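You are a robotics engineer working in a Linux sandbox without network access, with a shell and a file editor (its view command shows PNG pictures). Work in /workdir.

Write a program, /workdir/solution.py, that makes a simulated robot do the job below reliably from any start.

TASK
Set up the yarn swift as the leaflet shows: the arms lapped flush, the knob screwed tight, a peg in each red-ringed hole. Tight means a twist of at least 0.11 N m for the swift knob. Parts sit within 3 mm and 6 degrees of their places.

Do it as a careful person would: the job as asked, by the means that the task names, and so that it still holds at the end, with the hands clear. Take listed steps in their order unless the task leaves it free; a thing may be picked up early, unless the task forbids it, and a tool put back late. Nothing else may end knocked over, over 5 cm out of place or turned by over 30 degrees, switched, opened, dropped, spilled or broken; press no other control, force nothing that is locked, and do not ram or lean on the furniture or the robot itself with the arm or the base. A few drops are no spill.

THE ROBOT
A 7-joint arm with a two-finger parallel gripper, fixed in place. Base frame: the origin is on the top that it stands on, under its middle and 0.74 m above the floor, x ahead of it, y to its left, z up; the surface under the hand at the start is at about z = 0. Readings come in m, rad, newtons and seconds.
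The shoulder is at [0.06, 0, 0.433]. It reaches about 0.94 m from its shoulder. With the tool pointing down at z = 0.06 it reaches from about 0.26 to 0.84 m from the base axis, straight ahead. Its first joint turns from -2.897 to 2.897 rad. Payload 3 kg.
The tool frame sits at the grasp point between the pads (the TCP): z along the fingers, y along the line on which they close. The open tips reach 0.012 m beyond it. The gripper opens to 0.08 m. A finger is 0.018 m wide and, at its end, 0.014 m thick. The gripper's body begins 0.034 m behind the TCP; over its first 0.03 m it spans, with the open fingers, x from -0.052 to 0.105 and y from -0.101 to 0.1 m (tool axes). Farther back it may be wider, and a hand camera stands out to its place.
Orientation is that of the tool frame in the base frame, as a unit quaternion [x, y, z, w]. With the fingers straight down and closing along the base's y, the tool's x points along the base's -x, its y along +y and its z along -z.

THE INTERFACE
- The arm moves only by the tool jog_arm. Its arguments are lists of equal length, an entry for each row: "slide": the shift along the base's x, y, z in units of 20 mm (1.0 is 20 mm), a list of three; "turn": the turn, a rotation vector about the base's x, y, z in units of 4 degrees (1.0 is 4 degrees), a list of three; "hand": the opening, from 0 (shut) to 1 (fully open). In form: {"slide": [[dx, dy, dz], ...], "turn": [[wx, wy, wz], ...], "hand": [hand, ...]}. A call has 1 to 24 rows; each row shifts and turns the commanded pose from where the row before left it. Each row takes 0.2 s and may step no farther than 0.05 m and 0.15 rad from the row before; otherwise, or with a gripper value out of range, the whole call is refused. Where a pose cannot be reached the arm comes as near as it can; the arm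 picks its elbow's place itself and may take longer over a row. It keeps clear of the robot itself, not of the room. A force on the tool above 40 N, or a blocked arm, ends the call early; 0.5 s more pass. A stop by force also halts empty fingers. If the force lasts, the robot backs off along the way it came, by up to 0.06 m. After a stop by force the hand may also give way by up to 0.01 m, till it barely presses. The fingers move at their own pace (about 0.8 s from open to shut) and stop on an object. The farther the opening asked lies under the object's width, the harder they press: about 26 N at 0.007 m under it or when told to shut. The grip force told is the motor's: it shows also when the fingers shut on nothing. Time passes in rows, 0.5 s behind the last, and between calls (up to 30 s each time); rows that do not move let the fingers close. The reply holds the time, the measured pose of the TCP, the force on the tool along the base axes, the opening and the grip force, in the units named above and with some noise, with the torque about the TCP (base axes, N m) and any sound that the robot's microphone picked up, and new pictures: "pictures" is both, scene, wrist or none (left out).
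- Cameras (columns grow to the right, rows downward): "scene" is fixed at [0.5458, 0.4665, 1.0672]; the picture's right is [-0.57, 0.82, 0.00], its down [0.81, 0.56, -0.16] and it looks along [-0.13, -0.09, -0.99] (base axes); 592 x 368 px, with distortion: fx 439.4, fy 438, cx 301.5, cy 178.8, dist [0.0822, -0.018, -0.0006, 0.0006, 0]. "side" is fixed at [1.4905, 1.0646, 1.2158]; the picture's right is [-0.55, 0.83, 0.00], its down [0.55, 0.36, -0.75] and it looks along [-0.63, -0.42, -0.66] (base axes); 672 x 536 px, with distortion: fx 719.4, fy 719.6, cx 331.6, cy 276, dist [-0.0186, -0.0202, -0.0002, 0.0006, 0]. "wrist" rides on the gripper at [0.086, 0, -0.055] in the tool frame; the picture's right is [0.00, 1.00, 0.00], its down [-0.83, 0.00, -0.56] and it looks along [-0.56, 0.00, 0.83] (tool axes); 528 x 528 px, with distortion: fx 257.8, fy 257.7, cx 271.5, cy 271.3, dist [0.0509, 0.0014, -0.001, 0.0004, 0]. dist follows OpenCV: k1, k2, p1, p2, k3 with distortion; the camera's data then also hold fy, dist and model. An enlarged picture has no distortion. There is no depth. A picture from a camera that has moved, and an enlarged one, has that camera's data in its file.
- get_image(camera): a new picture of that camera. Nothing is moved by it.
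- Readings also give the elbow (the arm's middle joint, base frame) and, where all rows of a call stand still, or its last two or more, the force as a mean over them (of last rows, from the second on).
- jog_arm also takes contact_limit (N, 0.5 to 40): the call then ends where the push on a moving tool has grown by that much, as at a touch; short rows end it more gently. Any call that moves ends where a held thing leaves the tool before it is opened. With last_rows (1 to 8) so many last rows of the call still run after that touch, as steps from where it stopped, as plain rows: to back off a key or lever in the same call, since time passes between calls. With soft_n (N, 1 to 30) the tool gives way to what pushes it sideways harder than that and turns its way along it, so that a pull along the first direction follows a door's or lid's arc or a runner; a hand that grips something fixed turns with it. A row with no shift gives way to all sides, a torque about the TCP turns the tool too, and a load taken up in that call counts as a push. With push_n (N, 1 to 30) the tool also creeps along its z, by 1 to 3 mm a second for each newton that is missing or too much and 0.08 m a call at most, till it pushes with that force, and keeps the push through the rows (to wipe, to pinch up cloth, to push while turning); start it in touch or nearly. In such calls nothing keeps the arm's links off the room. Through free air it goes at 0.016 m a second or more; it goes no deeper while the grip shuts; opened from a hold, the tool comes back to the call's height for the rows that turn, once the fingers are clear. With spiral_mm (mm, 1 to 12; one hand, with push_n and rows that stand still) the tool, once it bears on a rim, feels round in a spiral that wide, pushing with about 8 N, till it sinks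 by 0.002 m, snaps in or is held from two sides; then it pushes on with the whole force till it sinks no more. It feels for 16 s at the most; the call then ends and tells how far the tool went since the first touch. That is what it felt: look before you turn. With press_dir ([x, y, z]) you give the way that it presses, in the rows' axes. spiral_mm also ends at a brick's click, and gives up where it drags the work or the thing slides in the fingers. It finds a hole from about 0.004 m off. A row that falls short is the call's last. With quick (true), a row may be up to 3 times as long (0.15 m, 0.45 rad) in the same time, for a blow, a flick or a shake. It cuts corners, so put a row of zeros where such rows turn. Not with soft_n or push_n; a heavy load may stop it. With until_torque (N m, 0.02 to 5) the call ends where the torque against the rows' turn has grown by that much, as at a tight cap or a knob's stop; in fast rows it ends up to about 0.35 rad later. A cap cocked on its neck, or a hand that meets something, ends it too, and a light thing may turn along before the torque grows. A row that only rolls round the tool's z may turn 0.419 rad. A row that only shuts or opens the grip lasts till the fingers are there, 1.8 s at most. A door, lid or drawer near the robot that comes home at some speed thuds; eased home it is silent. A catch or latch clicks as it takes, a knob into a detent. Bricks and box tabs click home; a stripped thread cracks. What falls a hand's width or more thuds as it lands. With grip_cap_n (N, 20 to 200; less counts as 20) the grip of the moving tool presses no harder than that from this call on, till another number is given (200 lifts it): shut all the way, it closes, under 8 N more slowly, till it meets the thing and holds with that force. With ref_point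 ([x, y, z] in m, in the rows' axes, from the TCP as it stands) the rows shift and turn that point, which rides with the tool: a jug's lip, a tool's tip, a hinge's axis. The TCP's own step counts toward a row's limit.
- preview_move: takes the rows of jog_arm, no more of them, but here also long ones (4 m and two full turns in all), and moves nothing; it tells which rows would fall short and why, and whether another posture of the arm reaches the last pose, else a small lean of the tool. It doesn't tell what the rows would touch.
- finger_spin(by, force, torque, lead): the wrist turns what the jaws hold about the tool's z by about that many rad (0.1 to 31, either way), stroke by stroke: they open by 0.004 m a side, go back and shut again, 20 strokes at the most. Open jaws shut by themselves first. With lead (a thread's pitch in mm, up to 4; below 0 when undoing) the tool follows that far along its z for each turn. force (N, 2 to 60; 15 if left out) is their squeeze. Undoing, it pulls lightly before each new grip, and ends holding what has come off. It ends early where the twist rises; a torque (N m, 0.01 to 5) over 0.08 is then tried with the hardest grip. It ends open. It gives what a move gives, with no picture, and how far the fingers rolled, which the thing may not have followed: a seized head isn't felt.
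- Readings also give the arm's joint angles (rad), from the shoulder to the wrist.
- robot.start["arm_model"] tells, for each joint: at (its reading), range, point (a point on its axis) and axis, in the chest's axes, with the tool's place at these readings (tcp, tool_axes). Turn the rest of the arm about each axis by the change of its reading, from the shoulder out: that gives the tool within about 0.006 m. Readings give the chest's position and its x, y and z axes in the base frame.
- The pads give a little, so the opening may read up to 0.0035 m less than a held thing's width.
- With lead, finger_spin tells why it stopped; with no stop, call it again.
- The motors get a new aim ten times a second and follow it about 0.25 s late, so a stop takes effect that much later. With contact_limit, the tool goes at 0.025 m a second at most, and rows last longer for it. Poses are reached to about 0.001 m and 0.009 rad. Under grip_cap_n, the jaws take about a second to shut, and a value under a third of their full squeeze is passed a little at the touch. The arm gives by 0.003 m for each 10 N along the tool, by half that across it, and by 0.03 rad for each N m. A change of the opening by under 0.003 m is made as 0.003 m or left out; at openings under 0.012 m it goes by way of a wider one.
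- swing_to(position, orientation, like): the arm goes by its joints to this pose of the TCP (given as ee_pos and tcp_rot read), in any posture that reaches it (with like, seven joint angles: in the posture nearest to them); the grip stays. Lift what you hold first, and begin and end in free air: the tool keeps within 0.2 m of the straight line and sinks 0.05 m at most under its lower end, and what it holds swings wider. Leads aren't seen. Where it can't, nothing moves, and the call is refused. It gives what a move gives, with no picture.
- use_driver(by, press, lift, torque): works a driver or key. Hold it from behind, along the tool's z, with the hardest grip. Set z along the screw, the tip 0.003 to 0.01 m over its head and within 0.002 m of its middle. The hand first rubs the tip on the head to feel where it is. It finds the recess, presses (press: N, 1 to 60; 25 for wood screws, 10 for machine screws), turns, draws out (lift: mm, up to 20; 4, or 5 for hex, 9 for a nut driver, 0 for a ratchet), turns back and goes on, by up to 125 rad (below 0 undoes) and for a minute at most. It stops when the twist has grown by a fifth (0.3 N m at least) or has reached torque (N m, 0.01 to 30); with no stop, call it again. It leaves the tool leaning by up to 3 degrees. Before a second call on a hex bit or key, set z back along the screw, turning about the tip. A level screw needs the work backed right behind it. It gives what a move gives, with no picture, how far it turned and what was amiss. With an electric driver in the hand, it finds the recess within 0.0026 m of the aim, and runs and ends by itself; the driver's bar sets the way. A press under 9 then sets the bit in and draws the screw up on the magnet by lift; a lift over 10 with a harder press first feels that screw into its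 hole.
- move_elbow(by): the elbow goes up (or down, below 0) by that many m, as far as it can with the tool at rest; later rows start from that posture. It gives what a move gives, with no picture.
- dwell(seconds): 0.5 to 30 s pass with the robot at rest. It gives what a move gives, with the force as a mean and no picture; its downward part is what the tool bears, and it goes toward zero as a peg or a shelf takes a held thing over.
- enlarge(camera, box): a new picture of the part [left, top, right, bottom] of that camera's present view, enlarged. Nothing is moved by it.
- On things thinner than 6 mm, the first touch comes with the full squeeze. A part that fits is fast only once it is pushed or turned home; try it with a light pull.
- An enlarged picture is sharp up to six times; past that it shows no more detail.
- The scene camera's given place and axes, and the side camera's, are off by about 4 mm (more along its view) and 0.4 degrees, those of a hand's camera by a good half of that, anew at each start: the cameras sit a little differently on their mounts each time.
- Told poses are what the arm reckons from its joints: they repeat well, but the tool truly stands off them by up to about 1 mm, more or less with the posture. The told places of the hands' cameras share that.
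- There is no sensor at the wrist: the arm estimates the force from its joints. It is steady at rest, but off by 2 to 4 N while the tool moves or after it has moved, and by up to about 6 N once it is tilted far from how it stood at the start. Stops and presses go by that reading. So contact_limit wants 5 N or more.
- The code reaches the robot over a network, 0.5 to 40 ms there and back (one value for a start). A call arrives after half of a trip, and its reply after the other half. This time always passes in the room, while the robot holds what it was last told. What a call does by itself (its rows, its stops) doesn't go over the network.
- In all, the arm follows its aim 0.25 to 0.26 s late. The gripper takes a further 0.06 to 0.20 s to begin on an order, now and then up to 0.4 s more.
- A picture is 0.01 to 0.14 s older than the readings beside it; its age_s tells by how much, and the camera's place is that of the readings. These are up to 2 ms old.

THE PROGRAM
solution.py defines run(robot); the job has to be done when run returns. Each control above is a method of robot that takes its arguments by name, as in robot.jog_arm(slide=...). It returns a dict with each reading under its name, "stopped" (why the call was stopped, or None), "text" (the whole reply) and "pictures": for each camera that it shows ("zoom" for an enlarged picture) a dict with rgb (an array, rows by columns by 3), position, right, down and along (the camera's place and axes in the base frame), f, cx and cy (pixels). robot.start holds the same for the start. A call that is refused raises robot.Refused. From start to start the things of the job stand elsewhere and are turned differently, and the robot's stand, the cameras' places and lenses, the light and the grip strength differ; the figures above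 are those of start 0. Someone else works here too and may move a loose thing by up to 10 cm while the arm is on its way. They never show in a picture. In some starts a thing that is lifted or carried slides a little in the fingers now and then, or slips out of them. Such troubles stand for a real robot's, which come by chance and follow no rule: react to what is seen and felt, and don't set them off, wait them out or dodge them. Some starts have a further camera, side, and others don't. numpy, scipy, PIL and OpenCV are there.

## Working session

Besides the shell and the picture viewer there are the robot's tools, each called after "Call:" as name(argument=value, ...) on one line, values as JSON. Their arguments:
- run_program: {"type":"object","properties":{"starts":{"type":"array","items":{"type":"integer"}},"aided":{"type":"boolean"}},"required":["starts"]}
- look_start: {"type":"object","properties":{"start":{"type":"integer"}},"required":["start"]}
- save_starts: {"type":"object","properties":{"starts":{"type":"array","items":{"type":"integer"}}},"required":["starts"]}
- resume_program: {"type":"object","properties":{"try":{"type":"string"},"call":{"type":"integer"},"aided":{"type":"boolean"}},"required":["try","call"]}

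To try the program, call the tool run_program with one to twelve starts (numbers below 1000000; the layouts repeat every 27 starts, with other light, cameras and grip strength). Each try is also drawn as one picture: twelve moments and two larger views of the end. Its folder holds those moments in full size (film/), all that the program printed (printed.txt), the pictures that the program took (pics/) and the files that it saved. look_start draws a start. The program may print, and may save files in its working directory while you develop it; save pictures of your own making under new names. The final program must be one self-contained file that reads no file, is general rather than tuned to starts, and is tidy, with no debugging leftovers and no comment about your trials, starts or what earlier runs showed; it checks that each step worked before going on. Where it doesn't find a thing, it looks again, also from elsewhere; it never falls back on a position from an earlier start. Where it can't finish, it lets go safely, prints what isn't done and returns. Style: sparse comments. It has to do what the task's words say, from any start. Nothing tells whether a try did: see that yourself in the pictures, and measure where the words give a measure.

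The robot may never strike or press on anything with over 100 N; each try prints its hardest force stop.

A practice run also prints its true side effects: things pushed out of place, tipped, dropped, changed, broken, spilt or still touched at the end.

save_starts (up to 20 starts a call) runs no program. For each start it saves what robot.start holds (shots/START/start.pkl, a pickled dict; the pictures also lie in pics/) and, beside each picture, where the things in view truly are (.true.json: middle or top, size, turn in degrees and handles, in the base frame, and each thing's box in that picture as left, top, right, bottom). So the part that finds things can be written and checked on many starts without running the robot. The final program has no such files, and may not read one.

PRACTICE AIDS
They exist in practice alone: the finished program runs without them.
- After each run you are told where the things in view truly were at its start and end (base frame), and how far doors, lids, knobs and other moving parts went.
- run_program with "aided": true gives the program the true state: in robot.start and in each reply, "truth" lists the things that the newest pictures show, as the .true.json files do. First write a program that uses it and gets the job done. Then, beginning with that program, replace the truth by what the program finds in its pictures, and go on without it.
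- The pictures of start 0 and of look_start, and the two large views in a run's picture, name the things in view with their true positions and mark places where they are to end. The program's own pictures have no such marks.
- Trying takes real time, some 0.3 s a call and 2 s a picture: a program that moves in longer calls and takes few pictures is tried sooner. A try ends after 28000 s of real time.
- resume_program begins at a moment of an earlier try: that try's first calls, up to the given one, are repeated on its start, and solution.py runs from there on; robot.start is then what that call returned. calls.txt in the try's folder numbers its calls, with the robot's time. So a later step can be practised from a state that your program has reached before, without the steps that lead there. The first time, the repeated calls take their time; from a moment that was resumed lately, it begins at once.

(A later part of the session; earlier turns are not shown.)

```bash
cd /workdir/dev; cat src/a_head.py src/b_parts.py src/c_view.py src/d_body.py
```

```text
"""Sets up the yarn swift: thrust ring, two lapped arms, knob and four pegs on the foot."""
from contextlib import suppress
from copy import copy
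from itertools import product

import cv2
import numpy as np
from scipy.ndimage import maximum_filter1d
from scipy.spatial import Delaunay, cKDTree
from scipy.spatial.transform import Rotation

UP = np.array([0.0, 0.0, 1.0])
FLAT = np.array([1.0, 1.0, 0.0])
SHOULDER = np.array([0.06, 0.0, 0.433])


class Trouble(Exception):
    """A step that could not be done."""


class Mishap(Trouble):
    """A knock, a drop or a move that fell short; the step can be tried again."""


# ---------------------------------------------------------------- geometry

def turn(vector):
    return Rotation.from_rotvec(vector).as_matrix()


def heading(angle):
    return np.array([np.cos(angle), np.sin(angle), 0.0])


def bearing(vector):
    return np.arctan2(vector[..., 1], vector[..., 0])


def wrap(angle, period=2 * np.pi):
    return (angle + period / 2) % period - period / 2


def length(vector):
    return np.linalg.norm(vector, axis=-1)


def ramp(x, zero, one):
    return np.clip((x - zero) / (one - zero), 0, 1)


class Frame:
    """A rigid placement; calling it carries points into the parent's axes."""

    def __init__(self, p=(0, 0, 0), R=np.eye(3)):
        self.p, self.R = np.array(p, float), np.array(R, float)

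    def __call__(self, points):
        return np.asarray(points) @ self.R.T + self.p

    def __matmul__(self, other):
        return Frame(self(other.p), self.R @ other.R)

    def inverse(self):
        return Frame(-self.p @ self.R, self.R.T)


def upright(p, yaw=0.0):
    return Frame(p, turn(UP * yaw))


def lathe(*profile, at=0.0):
    angles = np.arange(48) * np.pi / 24
    return np.array([(at + r * np.cos(a), r * np.sin(a), z) for r, z in profile for a in angles])


def block(xs, ys, zs, pitch=np.inf):
    spans = [np.linspace(a, b, max(2, int(np.ceil(abs(b - a) / pitch)) + 1)) for a, b in (xs, ys, zs)]
    return np.array(list(product(*spans)))


# ---------------------------------------------------------------- the kit

class Shape:
    """Convex pieces, each with its colour: solids make the outline, marks lie on top or under it."""

    def __init__(self, solids, marks=(), under=()):
        self.solids, self.marks, self.under = list(solids), list(marks), list(under)


class Pattern:
    """Spots that must (1), should (0.5) or must not (-1) show a colour, and the turns to try."""

    def __init__(self, terms, period=0.0, turns=1):
        self.terms, self.yaws = terms, np.arange(turns) * period / turns


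def circle(radius, z, at=0.0, every=4):
    return lathe((radius, z), at=at)[::every]


def grid(xs, ys, zs):
    return np.array(list(product(xs, ys, zs)), float)


def arm_marks(notch_up, hub_only):
    marks = [(None, lathe((0.0056, 0.009 if notch_up else 0.018)))]
    if notch_up:
        marks += [(None, block((x, x), (-0.012, 0.012), (0.018, 0.018))) for x in (-NOTCH, NOTCH)]
    if not hub_only:
        marks += [('red', lathe((0.0119, 0.0186), at=x)) for x in (-PEG_RADIUS, PEG_RADIUS)]
        marks += [(None, lathe((0.0043, 0.018), at=x)) for x in (-0.17, -0.11, 0.11, 0.17)]
    return marks


def arm_shape(notch_up, hub_only=False):
    width, face = (-0.0149, 0.0149), 0.009 if notch_up else 0.018
    solids = [('wood', block((-0.19, -NOTCH), width, (0, 0.018), 0.02)),
              ('wood', block((NOTCH, 0.19), width, (0, 0.018), 0.02)),
              ('wood', block((-NOTCH, NOTCH), width, (face - 0.009, face)))]
    return Shape([] if hub_only else solids, arm_marks(notch_up, hub_only),
                 [(colour, OVERTURNED(points)) for colour, points in arm_marks(not notch_up, hub_only)])


def board(xs, heights):
    """Points on the leaning leaflet, from the middle of its lower edge."""
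    return np.array([(x, 0.585 * z, z) for x in xs for z in heights])


PEG_RADIUS, NOTCH, LEAFLET_TOP = 0.14, 0.0154, 0.265
RING_SEAT, ARM_SEAT, CROSS_TOP, KNOB_SEAT, THREAD_START, SPINDLE_TOP = 0.040, 0.049, 0.067, 0.068, 0.0753, 0.082
TENON, RACK_SEAT = 0.015, 0.009
RACK_SLOTS = (-0.0675, -0.0225, 0.0225, 0.0675)
THREAD_PITCH, KNOB_TORQUE = 0.00125, 0.2
OVERTURNED = Frame((0, 0, 0.018), turn([np.pi, 0, 0]))

FOOT = Shape([('wood', lathe((0.0702, 0.0084), (0.0699, 0.018), (0.0674, 0.0208))),
              ('wood', lathe((0.022, 0.03), (0.022, RING_SEAT)))])
RING = Shape([('brass', lathe((0.019, 0), (0.02, 0.001), (0.02, 0.008), (0.019, 0.009)))],
             [(None, lathe((0.0056, 0.009)))])
KNOB = Shape([('red', lathe((0.011, 0.005), (0.017, 0.0078), (0.017, 0.0223), (0.016, 0.0252), (0.0148, 0.0263))),
              ('red', lathe((0.0112, 0), (0.0112, 0.008)))],
             under=[(None, lathe((0.0045, 0)))])
PEG = Shape([('bluish', lathe((0.008, TENON), (0.008, 0.076))),
             (None, lathe((0.0055, 0.0822), (0.009, 0.0873), (0.009, 0.0926), (0.0081, 0.094), (0.0031, 0.0974))),
             (None, lathe((0.0028, 0), (0.004, 0.001), (0.004, TENON)))])
SEATED_PEG = Shape(PEG.solids[:2])
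LEAFLET = Shape([('paper', board((-0.21, 0.21), (0, LEAFLET_TOP)))])

FOOT_PATTERN = Pattern([('dark wood', 1, np.vstack([circle(r, 0.024, every=3) for r in (0.035, 0.05, 0.06)])),
                        ('dark wood', -1, circle(0.08, 0.014, every=2)),
                        ('table', 0.5, circle(0.088, 0.01, every=2))])
RING_PATTERN = Pattern([('brass', 1, circle(0.015, 0.009)), ('brass', -1, circle(0.027, 0.005))])
KNOB_PATTERN = Pattern([('red', 1, circle(0.011, 0.018)), ('red', 1, circle(0.002, 0.018, every=12)),
                        ('red', -1, circle(0.03, 0.014)), ('table', 0.5, circle(0.034, 0.014))])
STRAY_KNOB_PATTERN = Pattern([('red', 1, circle(0.009, 0.018)), ('red', -1, circle(0.03, 0.014))])
STRAY_PEG_PATTERN = Pattern([('blue', 1, grid(np.linspace(-0.036, 0.036, 7), [0], [0.009])),
                             ('blue', -1, grid([-0.03, 0, 0.03], [-0.018, 0.018], [0.009])),
                             ('blue', -0.3, grid([-0.058, 0.058], [0], [0.009]))], np.pi, 48)
STANDING_PEG_PATTERN = Pattern([('blue', 1, circle(0.003, 0.05)), ('blue', -1, circle(0.04, 0.05))])
STRAY_ARM_PATTERN = Pattern([('wood', 1, grid(np.linspace(-0.182, 0.182, 12), [0], [0.018])),
                             ('dark wood', -1, grid([-0.09, -0.05, 0.05, 0.09], [0], [0.018])),
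                             ('wood', -1, grid(np.linspace(-0.18, 0.18, 7), [-0.03, 0.03], [0.012])),
                             ('wood', -0.2, grid([-0.205, 0.205], [0], [0.012]))], np.pi, 120)
ARM_PATTERN = Pattern([('wood', 1, grid([-0.182, -0.09, -0.06, -0.03, 0.03, 0.06, 0.09, 0.182], [-0.008, 0.008], [0.018])),
                       ('dark wood', -1, grid([-0.09, -0.05, 0.05, 0.09], [0], [0.018])),
                       ('reddish', 1, np.vstack([circle(0.008, 0.018, x, 8) for x in (-PEG_RADIUS, PEG_RADIUS)])),
                       ('table', 1, grid(np.linspace(-0.18, 0.18, 7), [-0.028, 0.028], [0.009]))], np.pi, 120)
RACK_PATTERN = Pattern([('blue', 1, grid(RACK_SLOTS, [0], [0.035, 0.055, 0.075, 0.097])),
                        ('table', -1, grid(np.linspace(-0.09, 0.09, 7), [-0.01, 0.01], [0.024]))], np.pi, 60)
LEAFLET_PATTERN = Pattern([('paper', 1, board(np.linspace(-0.195, 0.195, 9), [0.015, 0.07, 0.13, 0.19, 0.25])),
                           ('bare', -1, board(np.linspace(-0.195, 0.195, 9), [0.015, 0.07, 0.13, 0.19, 0.25])),
                           ('paper', -1, np.vstack([board([-0.23, 0.23], [0.015, 0.07, 0.13, 0.19, 0.25]),
                                                    board(np.linspace(-0.195, 0.195, 5), [0.285])])),
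                           ('bare', 1, grid(np.linspace(-0.195, 0.195, 9), [-0.018], [0]))], 2 * np.pi, 120)


class Kind:
    """A part's looks and bulk, and the pitches at which it can lie on the table.

    It is gripped across `width`, at the height `middle`; an arm `offset` from its hub.
    """

    def __init__(self, shape, patterns, bulk, width=0.0, middle=0.0, pitches=(0,), offset=0.0):
        self.shape, self.patterns, self.bulk, self.pitches = shape, patterns, bulk, np.array(pitches)
        self.width, self.middle, self.offset, self.opening = width, UP * middle, offset, width + 0.019
        self.box = np.array([bulk.min(0), bulk.max(0)])
        self.centre, self.radius = self.box.mean(0), np.ptp(self.box, axis=0).max() / 2

    def lay(self, point, axes):
        """The frame in which the part, turned so, rests on a point with its centre above it."""
        lowest = ((self.bulk - self.centre) @ axes[2]).min()
        return Frame(point - axes @ self.centre - UP * lowest, axes)

    def rests(self, place):
        """The frames in which the part may lie at a place, on the table or on the foot."""
        tips = [(0, pitch, 0) for pitch in self.pitches] + [(roll, 0, 0) for roll in (-np.pi / 2, np.pi / 2) if self.offset]
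        yaws = np.arange(3 if self.shape is KNOB else 1) * np.pi / 3
        return [self.lay(place.p + UP * level, turn(UP * yaw) @ place.R @ turn(tip)) for level, yaw, tip in product((0, 0.021), yaws, tips)]


ARM_BULK = block((-0.19, 0.19), (-0.015, 0.015), (0, 0.018), 0.018)
PEG_BULK = lathe((0.004, 0), *[(0.0088, z) for z in (0.015, 0.035, 0.055, 0.075, 0.093)], (0.003, 0.097))[::6]
LEAFLET_BULK = np.vstack([board(np.linspace(-0.21, 0.21, 18), np.linspace(0, LEAFLET_TOP, 12)),
                          block((-0.21, 0.21), (0.193, 0.193), (0, 0.2), 0.05)])
ARMS, PEGS = ('lower arm', 'upper arm'), ('peg 1', 'peg 2', 'peg 3', 'peg 4')
HUBS = {name: arm_shape(name == ARMS[0], hub_only=True) for name in ARMS}
KINDS = {
    'foot': Kind(FOOT, [FOOT_PATTERN], lathe((0.07, 0.02), (0.046, 0.021), (0.022, RING_SEAT), (0.005, 0.06),
                                             (0.005, SPINDLE_TOP))[::2]),
    'rack': Kind(None, [RACK_PATTERN], block((-0.1, 0.1), (-0.018, 0.018), (0.01, 0.024), 0.015)),
    'ring': Kind(RING, [RING_PATTERN], lathe((0.02, 0), (0.02, 0.009))[::4], 0.04, 0.0045),
    'knob': Kind(KNOB, [KNOB_PATTERN, STRAY_KNOB_PATTERN], lathe((0.011, 0), (0.017, 0.008), (0.017, 0.0265))[::4],
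                 0.034, 0.015, (0, np.pi / 2, -np.pi / 2, np.pi)),
    **{name: Kind(arm_shape(name == ARMS[0]), [ARM_PATTERN, STRAY_ARM_PATTERN], ARM_BULK, 0.03, 0.009, (0, np.pi), 0.033)
       for name in ARMS},
    **dict.fromkeys(PEGS, Kind(PEG, [STRAY_PEG_PATTERN, STANDING_PEG_PATTERN], PEG_BULK, 0.016, 0.064, (np.pi / 2, -np.pi / 2))),
}

# ---------------------------------------------------------------- pictures

def chroma(rgb):
    log = np.log(cv2.GaussianBlur(rgb.astype(np.float32), (0, 0), 0.8) + 6)
    return np.dstack([log[..., 0] - log[..., 1], log[..., 1] - log[..., 2], log.mean(2)])


def table_tone(tones):
    """The commonest cool, bright colour among these samples."""
    tones = tones[tones[:, 2] > 3.9]
    bins = np.arange(-0.6, 0.6, 0.02)
    count = cv2.GaussianBlur(np.histogram2d(tones[:, 0], tones[:, 1], bins)[0], (0, 0), 1.5)
    middles = bins[:-1] + 0.01
    peak = np.unravel_index(np.argmax(count * np.exp(-8 * np.add.outer(middles, middles))), count.shape)
    return np.median(tones[length(tones[:, :2] - middles[list(peak)]) < 0.06], axis=0)


def sample(image, pixels):
    pixels = np.clip(pixels, -9, 9999).astype(np.float32)
    return cv2.remap(image, pixels[..., 0], pixels[..., 1], cv2.INTER_LINEAR)


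class View:
    """An undistorted picture with its camera; `seen` is zero where something hides the view."""

    def __init__(self, picture, camera, tone):
        self.camera, self.tone = camera, tone
        self.f = np.array([picture['f'], picture.get('fy', picture['f'])])
        self.c = np.array([picture['cx'], picture['cy']])
        self.rgb = picture['rgb'].astype(np.float32)
        self.seen = np.ones(self.rgb.shape[:2], np.float32)
        if picture.get('dist') is not None:
            lens = np.array([[self.f[0], 0, self.c[0]], [0, self.f[1], self.c[1]], [0, 0, 1]])
            self.rgb, self.seen = (cv2.undistort(image, lens, np.array(picture['dist']))
                                   for image in (self.rgb, self.seen))
        self.whole = cv2.erode(np.float32(self.seen > 0.99), np.ones((5, 5)), borderValue=0)
        self.seen = self.whole.copy()
        self.colours = {}

    def project(self, points, shift=Frame()):
        local = (self.camera @ shift).inverse()(points)
        return local[..., :2] / np.maximum(local[..., 2:], 1e-3) * self.f + self.c

    def depth(self, points):
        return (points - self.camera.p) @ self.camera.R[:, 2]

    def zoom(self, points):
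        """Pixels to the metre at these points."""
        return self.f[0] / max(np.median(self.depth(points)), 0.05)

    def hull(self, points):
        """The corners of the outline of a convex body, in order."""
        points = points[self.depth(points) > 0.012]
        if len(points) < 3:
            return points[:0]
        return points[cv2.convexHull(np.float32(self.project(points)), returnPoints=False)[:, 0]]

    def cover(self, points):
        mask = np.zeros(self.seen.shape, np.float32)
        corners = self.hull(points)
        if len(corners):
            cv2.fillConvexPoly(mask, np.int32(np.round(self.project(corners))), 1.0)
        return mask

    def hide(self, points, rim=4):
        self.seen = self.seen * (1 - cv2.dilate(self.cover(points), np.ones((2 * rim + 1,) * 2)))

    def colour(self, name):
        """How far each pixel belongs to a material, from 0 to 1."""
        if not self.colours:
            red, yellow, bright = cv2.split(np.float32(chroma(self.rgb) - self.tone))
            strength, hue = np.hypot(red, yellow), np.degrees(np.arctan2(yellow, red))
            warm = ramp(strength, 0.12, 0.24) * ramp(hue, 18, 30) * ramp(hue, 95, 80)
            brass = ramp(yellow, 0.25, 0.4) * ramp(hue, 55, 62) * ramp(hue, 110, 100)
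            glint = ramp(yellow, 0.08, 0.16) * ramp(self.rgb[..., :2].min(2), 225, 245)
            self.colours = {
                'table': ramp(strength, 0.16, 0.08) * ramp(bright, -1.3, -1.0),
                'bare': ramp(red, 0.06, 0.03) * ramp(strength, 0.16, 0.1) * ramp(bright, -0.8, -0.5),
                'paper': ramp(red, 0.03, 0.06) * ramp(strength, 0.26, 0.18) * ramp(bright, -0.55, -0.3),
                'wood': warm,
                'dark wood': warm * ramp(red, 0.26, 0.34) * ramp(hue, 58, 52),
                'brass': np.maximum(brass, glint),
                'red': ramp(red - abs(yellow) * 1.5, 0.05, 0.25),
                'reddish': ramp(red - yellow, 0.04, 0.16) * ramp(strength, 0.15, 0.3),
                'blue': ramp(-red - yellow, 0.12, 0.28),
                'bluish': ramp(-red - yellow - 0.15 * np.clip(bright, -1, 0), 0.04, 0.24),
            }
        return self.colours[name]

    def outline(self, shape, frame):
        """Visible points on the outline of a shape: (colour, points in its axes, outward normals)."""
        bodies = [frame(points) for _, points in shape.solids]
        covers = [self.cover(body) for body in bodies] if len(bodies) > 1 else []
        marks = shape.marks if frame.R[:, 2] @ (self.camera.p - frame.p) > 0 else shape.under
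        for k, (colour, points) in enumerate(shape.solids + marks):
            corners = self.hull(frame(points))
            if len(corners) < 2:
                continue
            corners = np.vstack([corners, corners[:1]])
            sides = np.diff(self.project(corners), axis=0)
            run = np.r_[0, np.cumsum(length(sides))]
            spots = np.arange(0.5, run[-1], max(np.clip(run[-1] / 60, 2, 6), run[-1] / 3000))
            side = np.searchsorted(run, spots) - 1
            near = 1 / self.depth(corners)
            share = (spots - run[side]) / (run[side + 1] - run[side])
            share = share * near[side + 1] / (share * near[side + 1] + (1 - share) * near[side])
            points = corners[side] + share[:, None] * (corners[side + 1] - corners[side])
            normals = sides[side, ::-1] * [1, -1] / length(sides[side])[:, None]
            pixels = self.project(points)[None]
            keep = sample(self.seen, pixels)[0] > 0.99
            if k < len(covers):
                others = np.max(covers[:k] + covers[k + 1:], axis=0)
                keep &= sample(others, pixels + 2.5 * normals)[0] < 0.5
            if keep.any():
                yield colour, frame.inverse()(points[keep]), normals[keep]

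    def edges(self, points, normals, colour, reach, shift=Frame()):
        """Along each normal, the edge where the colour ends (any edge, without a colour)."""
        pixels, zoom = self.project(points, shift), self.zoom(points)
        reach, deep = np.clip(reach * zoom, 2, 90), int(max(4, 0.0024 * zoom))
        count = int(2 * reach) + 1
        steps = np.arange(-count - deep - 4, count + deep + 5) / 2
        line = pixels[:, None] + steps[:, None] * normals[:, None]
        across = 1.2 * normals[:, None, ::-1] * [1, -1]
        profile = sum(sample(self.rgb, line + k * across) for k in (-1, 0, 1)) / 3
        jump, slope = (length(np.roll(profile, k, 1) - np.roll(profile, -k, 1))[:, 2:-2] for k in (2, 8))
        steps, line = steps[2:-2], line[:, 2:-2]
        before, after = np.roll(jump, 1, 1), np.roll(jump, -1, 1)
        floor = np.maximum(3 + 2 * np.percentile(jump, 25), 0.25 * maximum_filter1d(jump, 2 * deep + 1))
        score = (jump >= before) * (jump > after) * (jump > floor) * jump / (jump + 20) * ramp(jump / (slope + 1), 0.3, 0.42)
        score *= (sample(self.seen, line) > 0.99) * (abs(steps) <= count / 2) * np.exp(-0.5 * (steps / reach) ** 2)
        if colour:
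            share = cv2.blur(sample(self.colour(colour), line), (5, 1))
            inside = np.roll(maximum_filter1d(share, deep - 1), deep // 2 + 3, 1)
            outside = np.roll(share, -6, 1)
            score *= (inside > 0.3) * (inside - 0.85 * np.minimum(inside, outside))
        best = np.arange(len(pixels)), np.argmax(score, axis=1)
        bend = np.minimum(before[best] - 2 * jump[best] + after[best], -1e-6)
        offset = steps[best[1]] + 0.25 * np.clip((before[best] - after[best]) / bend, -2, 2)
        return pixels + offset[:, None] * normals, score[best] > 0

    def match(self, shape, frame, within=0.0004):
        """The share of a shape's outline that lies on edges, as a mean over its visible pieces."""
        shares = []
        for colour, points, normals in self.outline(shape, frame):
            points = frame(points)
            found, good = self.edges(points, normals, colour, 2.5 * within)
            if len(points) >= 8:
                shares.append(np.mean(good & (length(found - self.project(points)) < max(1, within * self.zoom(points)))))
        return np.mean(shares) if shares else 0.0


def fit(views, shape, guess, slack, reach, axes=np.eye(3), camera_slack=np.zeros(6)):
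    """Lay a shape's outline on the edges in the views.

    slack is how far it may shift and turn along the axes. Returns its frame, the share of the
    outline that lies on edges, and the shift of the camera that explains the views best.
    """
    scale = np.r_[slack, camera_slack]
    free = np.flatnonzero(scale)

    def placed(state):
        d = state * scale
        return (Frame(guess.p + axes @ d[:3], turn(axes @ d[3:6]) @ guess.R),
                Frame(d[6:9], turn(d[9:])))

    def misses(state):
        frame, shift = placed(state)
        return np.concatenate([((view.project(frame(points), shift) - found) * normals).sum(1) / blur
                               for view, points, normals, found, blur in marks])

    state = np.zeros(12)
    for span in np.geomspace(reach, 0.0005, 7):
        frame, shift = placed(state)
        marks, shown = [], 0
        for view in views:
            for colour, points, normals in view.outline(shape, frame):
                found, good = view.edges(frame(points), normals, colour, span, shift)
                blur = np.hypot(0.35, 1e-4 * view.zoom(frame(points)))
                marks.append((view, points[good], normals[good], found[good], blur))
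                shown += len(points)
        if sum(len(mark[1]) for mark in marks) < 12:
            return guess, 0.0, Frame()
        for _ in range(3):
            miss = misses(state)
            slope = np.column_stack([(misses(state + step) - miss) / 1e-3 for step in np.eye(12)[free] * 1e-3])
            weight = min(1, 40 * len(views) / len(miss)) / (1 + (miss / max(1.5, 1.5 * np.median(abs(miss)))) ** 2) ** 2
            state[free] -= np.linalg.solve(slope.T * weight @ slope + np.eye(len(free)),
                                           slope.T @ (weight * miss) + state[free])
    frame, shift = placed(state)
    return frame, np.sum(abs(misses(state)) < 2.5) / shown, shift


def ground_plan(view, image, middle, count, cell, z=0.0):
    """The image as seen from straight above, on the level z."""
    axis = np.arange(-count, count + 1) * cell
    points = np.stack(np.meshgrid(axis + middle[0], axis + middle[1], [z], indexing='ij'), -1)[:, :, 0]
    return sample(image * view.seen, view.project(points))


def search(view, pattern, middle, half, cell=0.004):
    """The best places for a pattern within a square, as (score, frame), the best first."""
    rim = int(max(length(points[:, :2]).max() for _, _, points in pattern.terms) / cell) + 2
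    count = int(half / cell)
    size, layers = 2 * count + 1, {}
    best, best_yaw = np.full((size, size), -9.0), np.zeros((size, size))
    for yaw in pattern.yaws:
        terms = []
        for colour, weight, points in pattern.terms:
            total = np.zeros((size, size), np.float32)
            for x, y, z in upright((0, 0, 0), yaw)(points):
                key = colour, round(z, 4)
                if key not in layers:
                    layers[key] = ground_plan(view, 2 * view.colour(colour) - 1, middle, count + rim, cell, z)
                i, j = rim + round(x / cell), rim + round(y / cell)
                total += layers[key][i:i + size, j:j + size]
            terms.append(total * (weight / len(points)) + 1 - abs(weight))
        score = 0.7 * np.min(terms, axis=0) + 0.3 * np.mean(terms, axis=0)
        best_yaw[score > best] = yaw
        best = np.maximum(best, score)
    ranking = best + 0.1 * cv2.blur(best, (3, 3))
    places = []
    for _ in range(4):
        i, j = np.unravel_index(np.argmax(ranking), ranking.shape)
        places.append((best[i, j], upright(middle * FLAT + np.array([i - count, j - count, 0]) * cell, best_yaw[i, j])))
        cv2.circle(ranking, (int(j), int(i)), int(max(0.04 / cell, rim / 4)), -9.0, -1)
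    return places


# ---------------------------------------------------------------- the robot's body
# A pose is [x, y, z, yaw, tilt]: the hand camera looks along yaw; a positive tilt raises it.

def spin(axes, angles):
    return turn(axes * np.asarray(angles)[..., None])


def tool_axes(poses):
    poses = np.asarray(poses)
    return spin(UP, poses[..., 3]) @ np.diag([-1.0, 1.0, -1.0]) @ spin(np.array([0.0, 1.0, 0.0]), poses[..., 4])


def tool_frame(pose):
    return Frame(pose[:3], tool_axes(pose))


def azimuth(poses):
    return bearing(poses[..., :3] - SHOULDER)


def poses_of(points, yaws, tilts):
    """Poses with each yaw counted the way that the wrist can turn."""
    poses = np.zeros(np.shape(yaws) + (5,))
    poses[..., :3], poses[..., 4] = points, tilts
    poses[..., 3] = azimuth(poses) + np.pi / 4 + wrap(yaws - azimuth(poses) - np.pi / 4)
    return poses


def raised(poses, height):
    return poses + np.r_[UP * height, 0, 0]


def within_reach(poses):
    """The poses, moved in or out so far that the elbow is neither folded nor stretched."""
    poses = np.array(poses)
    along, outward = tool_axes(poses)[..., 2], spin(UP, azimuth(poses))[..., 0]
    flange = poses[..., :3] - 0.207 * along - SHOULDER
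    aside = flange - along * (flange * along).sum(-1, keepdims=True)
    wrist = flange - 0.088 * aside / length(aside)[..., None]
    radius = length(wrist * FLAT)
    least, most = (np.sqrt(np.maximum(span ** 2 - wrist[..., 2] ** 2, 0.14 ** 2)) for span in (0.245, 0.712))
    poses[..., :3] += outward * (np.clip(radius, least, most) - radius)[..., None]
    return poses


def shaft(poses):
    """The way up from each pose: straight till the fingers are clear, then as the arm's reach allows."""
    straight = np.clip(poses[..., 2:3], 0.03, 0.045)
    way = {height: raised(poses, height) for height in np.arange(7) * 0.015}
    return np.array([pose + ramp(height, straight, 0.09) * (within_reach(pose) - pose) for height, pose in way.items()])


def glide(start, goal, bulge=None):
    """Poses along a straight way or, with a bulge, along an arc round the base."""
    swing = azimuth(goal) - azimuth(start)
    count = 2 + int(max(length(goal[:3] - start[:3]) / 0.02, abs(goal[3] - start[3]) / 0.12, abs(swing) / 0.05))
    share = np.linspace(0, 1, count)
    poses = np.linspace(start, goal, count)
    if bulge is not None:
        radii = np.linspace(*(length((pose[:3] - SHOULDER) * FLAT) for pose in (start, goal)), count)
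        radii += bulge * np.sin(np.pi * share)
        poses[:, :2] = (SHOULDER + radii[:, None] * spin(UP, azimuth(start) + share * swing)[..., 0])[:, :2]
    poses[:, 3] += azimuth(poses) - azimuth(start) - share * swing
    poses[1:-1] = within_reach(poses)[1:-1]
    return poses


def finger_boxes(opening):
    """Corner pairs of the fingers' boxes, in the tool's axes."""
    gap = opening / 2
    return [np.sort(np.array(box) * [1, side, 1], axis=0) for side in (1, -1)
            for box in (((-0.009, gap, -0.008), (0.009, gap + 0.014, 0.012)),
                        ((-0.011, gap + 0.005, -0.02), (0.011, gap + 0.021, -0.008)),
                        ((-0.011, gap + 0.008, -0.034), (0.011, gap + 0.027, -0.02)))]


HAND_BOXES = [np.array(box) for box in (((-0.024, -0.102, -0.06), (0.024, 0.102, -0.034)),
                                        ((-0.032, -0.104, -0.126), (0.032, 0.104, -0.06)),
                                        ((-0.053, -0.017, -0.09), (0.0, 0.017, -0.048)),
                                        ((0.0, -0.015, -0.1), (0.114, 0.015, -0.051)),
                                        ((-0.045, -0.09, -0.165), (0.045, 0.09, -0.1)))]
PALM = block((-0.02, 0.016), (-0.1, 0.1), (-0.045, -0.034))
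STAND = np.vstack([block((-0.19, 0.15), (-0.13, 0.21), (0.07, 0.1), 0.03),
                   block((-0.16, -0.1), (0.13, 0.19), (0.1, 0.7), 0.06)])
BASE = lathe((0.09, 0.13), (0.085, 0.16), (0.075, 0.19), (0.065, 0.22), at=SHOULDER[0])[::3]
BALL = Rotation.random(80, 0).apply(UP)


class Chain:
    """The arm's kinematics, for many postures at once."""

    def __init__(self, start):
        model, chest = start['arm_model'], Frame(start['chest position'], np.transpose(start['chest axes']))
        self.at, self.range = np.array(model['at']), np.array(model['range'])
        self.points, self.axes = chest(model['point']), np.array(model['axis']) @ chest.R.T
        self.axes /= length(self.axes)[:, None]
        self.tool = chest @ Frame(model['tcp'], np.transpose(model['tool_axes']))

    def forward(self, q):
        R, p = np.tile(np.eye(3), (len(q), 1, 1)), np.zeros((len(q), 3))
        points, axes = [], []
        for k in range(7):
            points.append(R @ self.points[k] + p)
            axes.append(R @ self.axes[k])
            R = R @ spin(self.axes[k], q[:, k] - self.at[k])
            p = points[-1] - R @ self.points[k]
        return np.stack(points, 1), np.stack(axes, 1), R @ self.tool.p + p, R @ self.tool.R

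    def solve(self, poses):
        """Elbow-up joint angles for the poses, and how far they stay from the joints' ends."""
        around = azimuth(poses)
        q = np.tile([0.0, 0.5, 0.0, 1.9, 0.0, 0.7, 0.0], (len(poses), 1))
        q[:, 0], q[:, 6] = around, around - poses[:, 3]
        wanted, used = tool_axes(poses), [0, 1, 3, 4, 5, 6]
        for _ in range(9):
            points, axes, p, R = self.forward(q)
            error = np.hstack([poses[:, :3] - p, 0.3 * Rotation.from_matrix(wanted @ R.transpose(0, 2, 1)).as_rotvec()])
            slope = np.concatenate([np.cross(axes, p[:, None] - points), 0.3 * axes], 2)[:, used]
            step = np.linalg.solve(slope @ slope.transpose(0, 2, 1) + 1e-4 * np.eye(6), slope @ error[..., None])[..., 0]
            q[:, used] += step / np.maximum(1, abs(step).max(1, keepdims=True) / 0.6)
        spare = np.minimum(q - self.range[:, 0], self.range[:, 1] - q).min(1)
        return q, np.where(length(error) < 0.001, np.minimum(spare, q[:, 3] - 0.55), -1)

    def limbs(self, q):
        """The links as (from, to, radius), from the wrist to the base."""
        points, axes, p, R = self.forward(q)
        shoulder, elbow, wrist = points[:, 1], points[:, 3], points[:, 4]
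        forearm = wrist - 0.384 * axes[:, 4]
        bulge = wrist + 0.075 * axes[:, 5]
        return [(p - 0.17 * R[..., 2], p - 0.25 * R[..., 2], 0.055), (p - 0.207 * R[..., 2], wrist, 0.06),
                (bulge, (forearm + wrist) / 2, 0.06), (forearm, wrist, 0.06),
                (elbow - 0.05 * axes[:, 3], elbow + 0.05 * axes[:, 3], 0.075),
                (shoulder, points[:, 2], 0.08), (shoulder - 0.3 * UP, shoulder, 0.125)]
```

```bash
cd /workdir/dev; cat src/e_hand.py src/f_bench.py
```

```text
def camera_of(picture):
    axes = np.transpose([picture['right'], picture['down'], picture['along']])
    return Frame(picture['position'], Rotation.from_matrix(axes).as_matrix())


class Hand:
    """Moves the arm and the gripper, and takes the pictures."""

    def __init__(self, robot):
        self.robot, self.state, self.chain = robot, robot.start, Chain(robot.start)
        self.asked, self.width, self.resting = min(self.opening, 0.08), 0.0, True
        self.lens = robot.start['pictures']['wrist']
        self.tool = Frame(robot.start['ee_pos'], self.chain.tool.R)
        self.mount = self.tool.inverse() @ camera_of(self.lens)
        self.wrist_shift, self.scene_shift, self.tone = Frame(), np.zeros(3), None

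    @property
    def opening(self):
        return self.state['opening']

    @property
    def pose(self):
        axes = Rotation.from_quat(self.state['tcp_rot']).as_matrix()
        point = np.array(self.state['ee_pos'])
        rough = azimuth(point) - self.state['joint angles'][6]
        return np.r_[point, rough + wrap(bearing(axes[:, 1]) - np.pi / 2 - rough), np.arcsin(axes[2, 0])]

    def note(self, reply, touch=False):
        """Take in the readings after a move. Returns whether a touch ended it."""
        self.state, self.resting = reply, False
        if self.width and self.opening < self.width - 0.004:
            self.width = 0.0
            raise Mishap('a part slipped out of the fingers')
        if reply['stopped'] and not touch:
            raise Mishap(f'the arm was stopped: {reply["stopped"]}')
        return bool(reply['stopped'])

    def jog(self, poses, **options):
        """One row to each pose. Returns whether a touch ended the call."""
        points = np.vstack([self.state['ee_pos'], poses[:, :3]])
        axes = Rotation.concatenate([Rotation.from_quat(self.state['tcp_rot']), Rotation.from_matrix(tool_axes(poses))])
        reply = self.robot.jog_arm(slide=(np.diff(points, axis=0) / 0.02).tolist(),
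                                   turn=((axes[1:] * axes[:-1].inv()).as_rotvec(degrees=True) / 4).tolist(),
                                   hand=[self.asked / 0.08] * len(poses), **options)
        return self.note(reply, 'contact_limit' in options)

    def swing(self, leg):
        """Cross free air by the joints, in short stretches; this keeps the elbow up."""
        stops = leg[np.linspace(0, len(leg) - 1, 2 + len(leg) // 7).round().astype(int)[1:]]
        for pose, joints in zip(stops, self.chain.solve(stops)[0]):
            try:
                self.note(self.robot.swing_to(position=pose[:3].tolist(), like=joints.tolist(),
                                              orientation=Rotation.from_matrix(tool_axes(pose)).as_quat().tolist()))
            except self.robot.Refused:
                self.follow([pose])

    def follow(self, *legs, step=0.03, **options):
        """Go along the legs, each a list of poses. Returns whether a touch ended the move."""
        rows = [self.pose]
        for leg in legs:
            leg = np.vstack([rows[-1], leg])
            moves = np.diff(leg, axis=0)
            clock = np.r_[0, np.cumsum(np.maximum(length(moves[:, :3]) / step, length(moves[:, 3:]) / 0.12))]
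            ticks = np.linspace(0, clock[-1], int(clock[-1]) + 2)[1:]
            rows += [*np.column_stack([np.interp(ticks, clock, column) for column in leg.T]), leg[-1]]
        rows = np.array(rows[1:] + rows[-1:])
        for first in range(0, len(rows), 24):
            if first and length(self.pose[:3] - rows[first - 1, :3]) > 0.015:
                raise Mishap('the arm could not follow its way')
            if self.jog(rows[first:first + 24], **options):
                return True
        return False

    def move(self, goal, step=0.03, within=0.002):
        for _ in range(3):
            self.follow([goal], step=step)
            if length((self.pose - goal) * [1, 1, 1, 0.1, 0.1]) < within:
                return
        if length(self.pose[:3] - goal[:3]) > 0.003:
            raise Mishap('a pose is out of reach')

    def feel(self, way, force):
        """Creep along the way. Returns whether something stopped the hand before its end."""
        return self.follow(way, step=0.004, contact_limit=force)

    def rise(self):
        self.follow(shaft(self.pose)[1:], step=0.015)

    def grip(self, opening):
        self.asked, self.width = opening, 0.0
        for _ in range(2):
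            self.jog(np.tile(self.pose, (3, 1)))

    def rest(self):
        if not self.resting:
            self.note(self.robot.dwell(seconds=0.5))
            self.resting = True

    def wrist_view(self, picture):
        self.tool = Frame(self.state['ee_pos'], camera_of(picture).R @ self.mount.R.T)
        if self.tone is None:
            self.tone = table_tone(chroma(picture['rgb']).reshape(-1, 3))
        view = View(picture, self.tool @ self.mount @ self.wrist_shift, self.tone)
        for body in [PALM] + [block(*box.T) for box in finger_boxes(self.opening)]:
            view.hide(self.tool(body))
        return view

    def look(self):
        self.rest()
        return self.wrist_view(self.robot.get_image(camera='wrist')['pictures']['wrist'])

    def zoom(self, point, radius):
        """An enlarged wrist picture of what lies within the radius of a point."""
        self.rest()
        local = (tool_frame(self.pose) @ self.mount @ self.wrist_shift).inverse()(point)
        size, depth = len(self.lens['rgb']), max(local[2], 0.02)
        half = int(np.clip(self.lens['f'] * radius / depth, 44, size / 2 - 1))
        middle = local[:2] / depth * self.lens['f'] + [self.lens['cx'], self.lens['cy']]
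        x, y = np.clip(middle, half, size - half - 1).astype(int).tolist()
        reply = self.robot.enlarge(camera='wrist', box=[x - half, y - half, x + half, y + half])
        return self.wrist_view(reply['pictures']['zoom'])

    def hide_robot(self, view, joints):
        joints = np.array([joints])
        for start, end, radius in self.chain.limbs(joints):
            view.hide(np.vstack([start + BALL * (radius + 0.015), end + BALL * (radius + 0.015)]))
        tool = Frame(*(part[0] for part in self.chain.forward(joints)[2:]))
        for box in HAND_BOXES + finger_boxes(0.08):
            view.hide(tool(block(*box.T)))
        view.hide(STAND[STAND[:, 2] <= 0.1])

    def overview(self):
        picture = self.robot.get_image(camera='scene')['pictures']['scene']
        view = View(picture, Frame(self.scene_shift) @ camera_of(picture),
                    table_tone(chroma(picture['rgb']).reshape(-1, 3)))
        self.hide_robot(view, self.state['joint angles'])
        return view


# ---------------------------------------------------------------- planning

BLOCKED = 1000.0
TILTS = (0.0, 0.1, -0.1, 0.2, -0.2, 0.3, -0.3, 0.4, -0.4, 0.5, -0.5, 0.6, 0.7, 0.85)
AROUND = np.arange(36) * np.pi / 18


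def crowding(gap):
    return 10 * np.exp(-np.maximum(gap, -0.01) / 0.007) + BLOCKED * (gap < 0.001)


def outside(points, box):
    return length(points - np.clip(points, *box))


def fan(point, yaws, tilts):
    return poses_of(point, *(angles.ravel() for angles in np.meshgrid(yaws, tilts)))


def grasps(kind, frame, tilts=TILTS):
    """The poses that take a part between the pads, with the fingertips clear of what it rests on."""
    axis = frame.R[:, 0 if kind.offset else 2]
    poses = fan(frame(kind.middle), AROUND if abs(axis[2]) > 0.9 else bearing(axis) + np.array([0, np.pi]), tilts)
    poses[:, :3] += kind.offset * np.outer(np.cos(poses[:, 3] - bearing(axis)), axis)
    cos, sin = np.cos(poses[:, 4]), abs(np.sin(poses[:, 4]))
    lowest = frame(kind.bulk)[:, 2].min() + 0.012 * cos + 0.009 * sin + 0.0016
    poses[:, :3] -= tool_axes(poses)[..., 2] * np.maximum(0.0053, (lowest - poses[:, 2]) / cos)[:, None]
    return poses


def presses(kind, frame):
    """The poses that set the shut fingertips on top of a part."""
    centre, body = frame(kind.centre), frame(kind.bulk)
    top = body[length((body - centre) * FLAT) < 0.025, 2].max()
    poses = fan(centre * FLAT + UP * top, AROUND[::2], TILTS)
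    axes = tool_axes(poses)
    poses[:, :3] += 0.009 * np.sign(poses[:, 4:]) * axes[..., 0] - 0.012 * axes[..., 2]
    return poses


def upright_tilt(held):
    """The tool's tilt at which the held part is upright."""
    return np.arctan2(held.R[0, 2], -held.R[2, 2])


def gripped(kind, pose, frame):
    """How a part lies in the fingers after a grasp; the pads square it up."""
    held = tool_frame(pose).inverse() @ frame
    axes = tool_axes([0, 0, 0, 0, upright_tilt(held)]).T
    return Frame(held(kind.middle) * [1, 0, 1] - axes @ kind.middle, axes)


def placings(kind, held, seat):
    """The poses that set the held part upright on its seat."""
    yaws = bearing(seat.R[:, 0]) + AROUND[::18 if kind.offset else 2]
    return poses_of(seat.p - tool_axes(poses_of(seat.p, yaws, upright_tilt(held))) @ held.p, yaws, upright_tilt(held))


def somersault(frame):
    """The way that takes an arm by its end, swings it under the hand and lays it back turned over."""
    arc = np.linspace(0, np.pi / 2, 10)
    along = np.r_[[-0.17] * 4, 0.17 - 0.43 * (1 - np.sin(arc[1:]))]
    height = np.r_[0.0165, 0.2, 0.41, 0.41, 0.36 * np.cos(arc[1:]) + 0.009 * np.sin(arc[1:]) + 0.007]
    tilts = np.r_[[0.85] * 3, -1.0 * ramp(arc, np.pi / 2, np.pi / 4)]
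    points = frame.p * FLAT + np.outer(along, frame.R[:, 0] * FLAT) + np.outer(height, UP)
    way = poses_of(points, np.full(len(points), bearing(-frame.R[:, 0])), tilts)
    way[:, 3] = way[0, 3]
    return way


class Bench:
    """Where things are on the table, and how much room they leave the robot."""

    def __init__(self, chain):
        self.chain, self.at, self.fixtures = chain, {}, {'stand': (STAND, 0.005), 'base': (BASE, 0.0)}

    def supposing(self, places):
        bench = copy(self)
        bench.at = {**self.at, **places}
        return bench

    def obstacles(self, skip=()):
        """Point clouds by name, each with the margin that it needs."""
        parts = {name: (frame(KINDS[name].bulk), 0.0) for name, frame in self.at.items()}
        return {name: obstacle for name, obstacle in {**self.fixtures, **parts}.items() if name not in skip}

    def gap(self, points):
        return np.min([cKDTree(cloud).query(points)[0] - margin for cloud, margin in self.obstacles().values()], axis=0)

    def clearances(self, name, frames, skip=()):
        """How near a part would come to the other things in each of these frames."""
        obstacles = self.obstacles([name, *skip]).values()
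        points = np.vstack([cloud for cloud, _ in obstacles])
        margins = np.concatenate([np.full(len(cloud), margin) for cloud, margin in obstacles])
        return np.array([(outside(frame.inverse()(points), KINDS[name].box) - margins).min() for frame in frames])

    def cost(self, poses, opening, touch=(), load=()):
        """For each pose, how near it comes to obstacles, the table and the joints' ends.

        load lists what rides with the tool, as (frame, box); it and the fingers may touch the
        parts named in touch.
        """
        joints, spare = self.chain.solve(poses)
        total = 4 * np.exp(-np.maximum(spare, 0) / 0.06) + BLOCKED * (spare < 0.02)
        axes, limbs = tool_axes(poses), self.chain.limbs(joints)[:5]
        palm = [(Frame(), box) for box in HAND_BOXES]
        whole = palm + [(Frame(), box) for box in finger_boxes(opening)] + list(load)
        corners = np.vstack([frame(block(*box.T)) for frame, box in whole])
        total += BLOCKED * (poses[:, 2] + (axes[:, 2] @ corners.T).min(1) < -0.005)
        total += crowding(poses[:, 2] + (axes[:, 2] @ corners[:8 * len(palm)].T).min(1))
        for name, (cloud, margin) in self.obstacles().items():
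            gap = np.ones(len(poses))
            near = np.flatnonzero((cKDTree(cloud).query(poses[:, :3])[0] < 0.26) & (total < BLOCKED))
            local = (cloud - poses[near, None, :3]) @ axes[near]
            for frame, box in palm if name in touch else whole:
                gap[near] = np.minimum(gap[near], outside(frame.inverse()(local), box).min(1))
            tall = cloud[cloud[:, 2] > 0.095]
            for start, end, radius in limbs if len(tall) and name != 'base' else ():
                span, offset = (end - start)[:, None], tall - start[:, None]
                share = np.clip((offset * span).sum(2) / (span ** 2).sum(2), 0, 1)
                gap = np.minimum(gap, length(offset - share[..., None] * span).min(1) - radius)
            total += crowding(gap - margin)
        return total

    def approach_costs(self, poses, opening, touch=(), load=()):
        """The cost of coming down to each pose from above."""
        costs = self.cost(poses, opening, touch, load) + 12 * abs(poses[:, 4])
        for stage in shaft(poses)[1:]:
            free = costs < BLOCKED
            if free.any():
                above = self.cost(stage[free], opening, touch, load)
                costs[free] += np.where(above < BLOCKED, above / 3, above) + 30 * length((stage - poses)[free, :2])
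        return costs

    def grasp_costs(self, name, tilts=TILTS):
        """The cost of each grasp, counting what is in the part's way when it is lifted."""
        kind, frame = KINDS[name], self.at[name]
        poses, on_edge = grasps(kind, frame, tilts), name in ARMS and abs(frame.R[2, 2]) < 0.7
        costs = self.approach_costs(poses, kind.opening, [name]) + BLOCKED * on_edge
        free = costs < BLOCKED
        for stage in shaft(poses[free])[2:] if free.any() else ():
            lifts, which = np.unique(np.round((stage - poses[free])[:, :3] * 200) / 200, axis=0, return_inverse=True)
            gaps = self.clearances(name, [Frame(lift) @ frame for lift in lifts], ['stand'] + ['foot'] * bool(frame.p[2] > 0.035))
            costs[free] += np.where(gaps > 0.001, crowding(gaps) / 5, BLOCKED)[which.ravel()]
        return costs

    def press_costs(self, name):
        return self.approach_costs(presses(KINDS[name], self.at[name]), 0.0, [name])

    def placing_costs(self, name, held, seat):
        kind = KINDS[name]
        poses = placings(kind, held, seat)
        if abs(poses[0, 4]) > 1:
            return np.full(len(poses), BLOCKED)
        return self.approach_costs(poses, kind.opening, [name, 'foot', 'ring', *ARMS], [(held, kind.box)])

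    def route(self, start, goal, opening, load, sagged):
        """The legs of the way to the goal: up, across and down, no higher than needed."""
        swing, best = abs(azimuth(goal) - azimuth(start)), (np.inf, None)
        bulges = [None] * bool(swing < 1.5) + [0.0, 0.1, -0.1] * bool(swing > 0.3)
        for height in (0.0, 0.11, 0.14, 0.17, 0.21, 0.26, 0.32, 0.4):
            climbs = np.maximum(height - np.array([start[2], goal[2]]), 0)
            first, second = (within_reach(raised(pose, climb)) for pose, climb in zip((start, goal), climbs))
            up, down = glide(start, first), glide(second, goal)
            for extra, bulge in enumerate(bulges):
                total = (100 if load else 30) * climbs.min() + 2 * (height < max(start[2], goal[2]) - 0.03) + extra
                if total < best[0]:
                    across = glide(first, second, bulge)
                    costs = self.cost(across, opening, load=load + sagged)
                    if costs.max() < BLOCKED:
                        total += costs.sum() + self.cost(np.vstack([up, down]), opening, load=load).sum()
                        best = min(best, (total, (up, across, down)), key=lambda route: route[0])
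        if best[1] is None:
            raise Trouble('there is no free way for the arm')
        return best[1]
```

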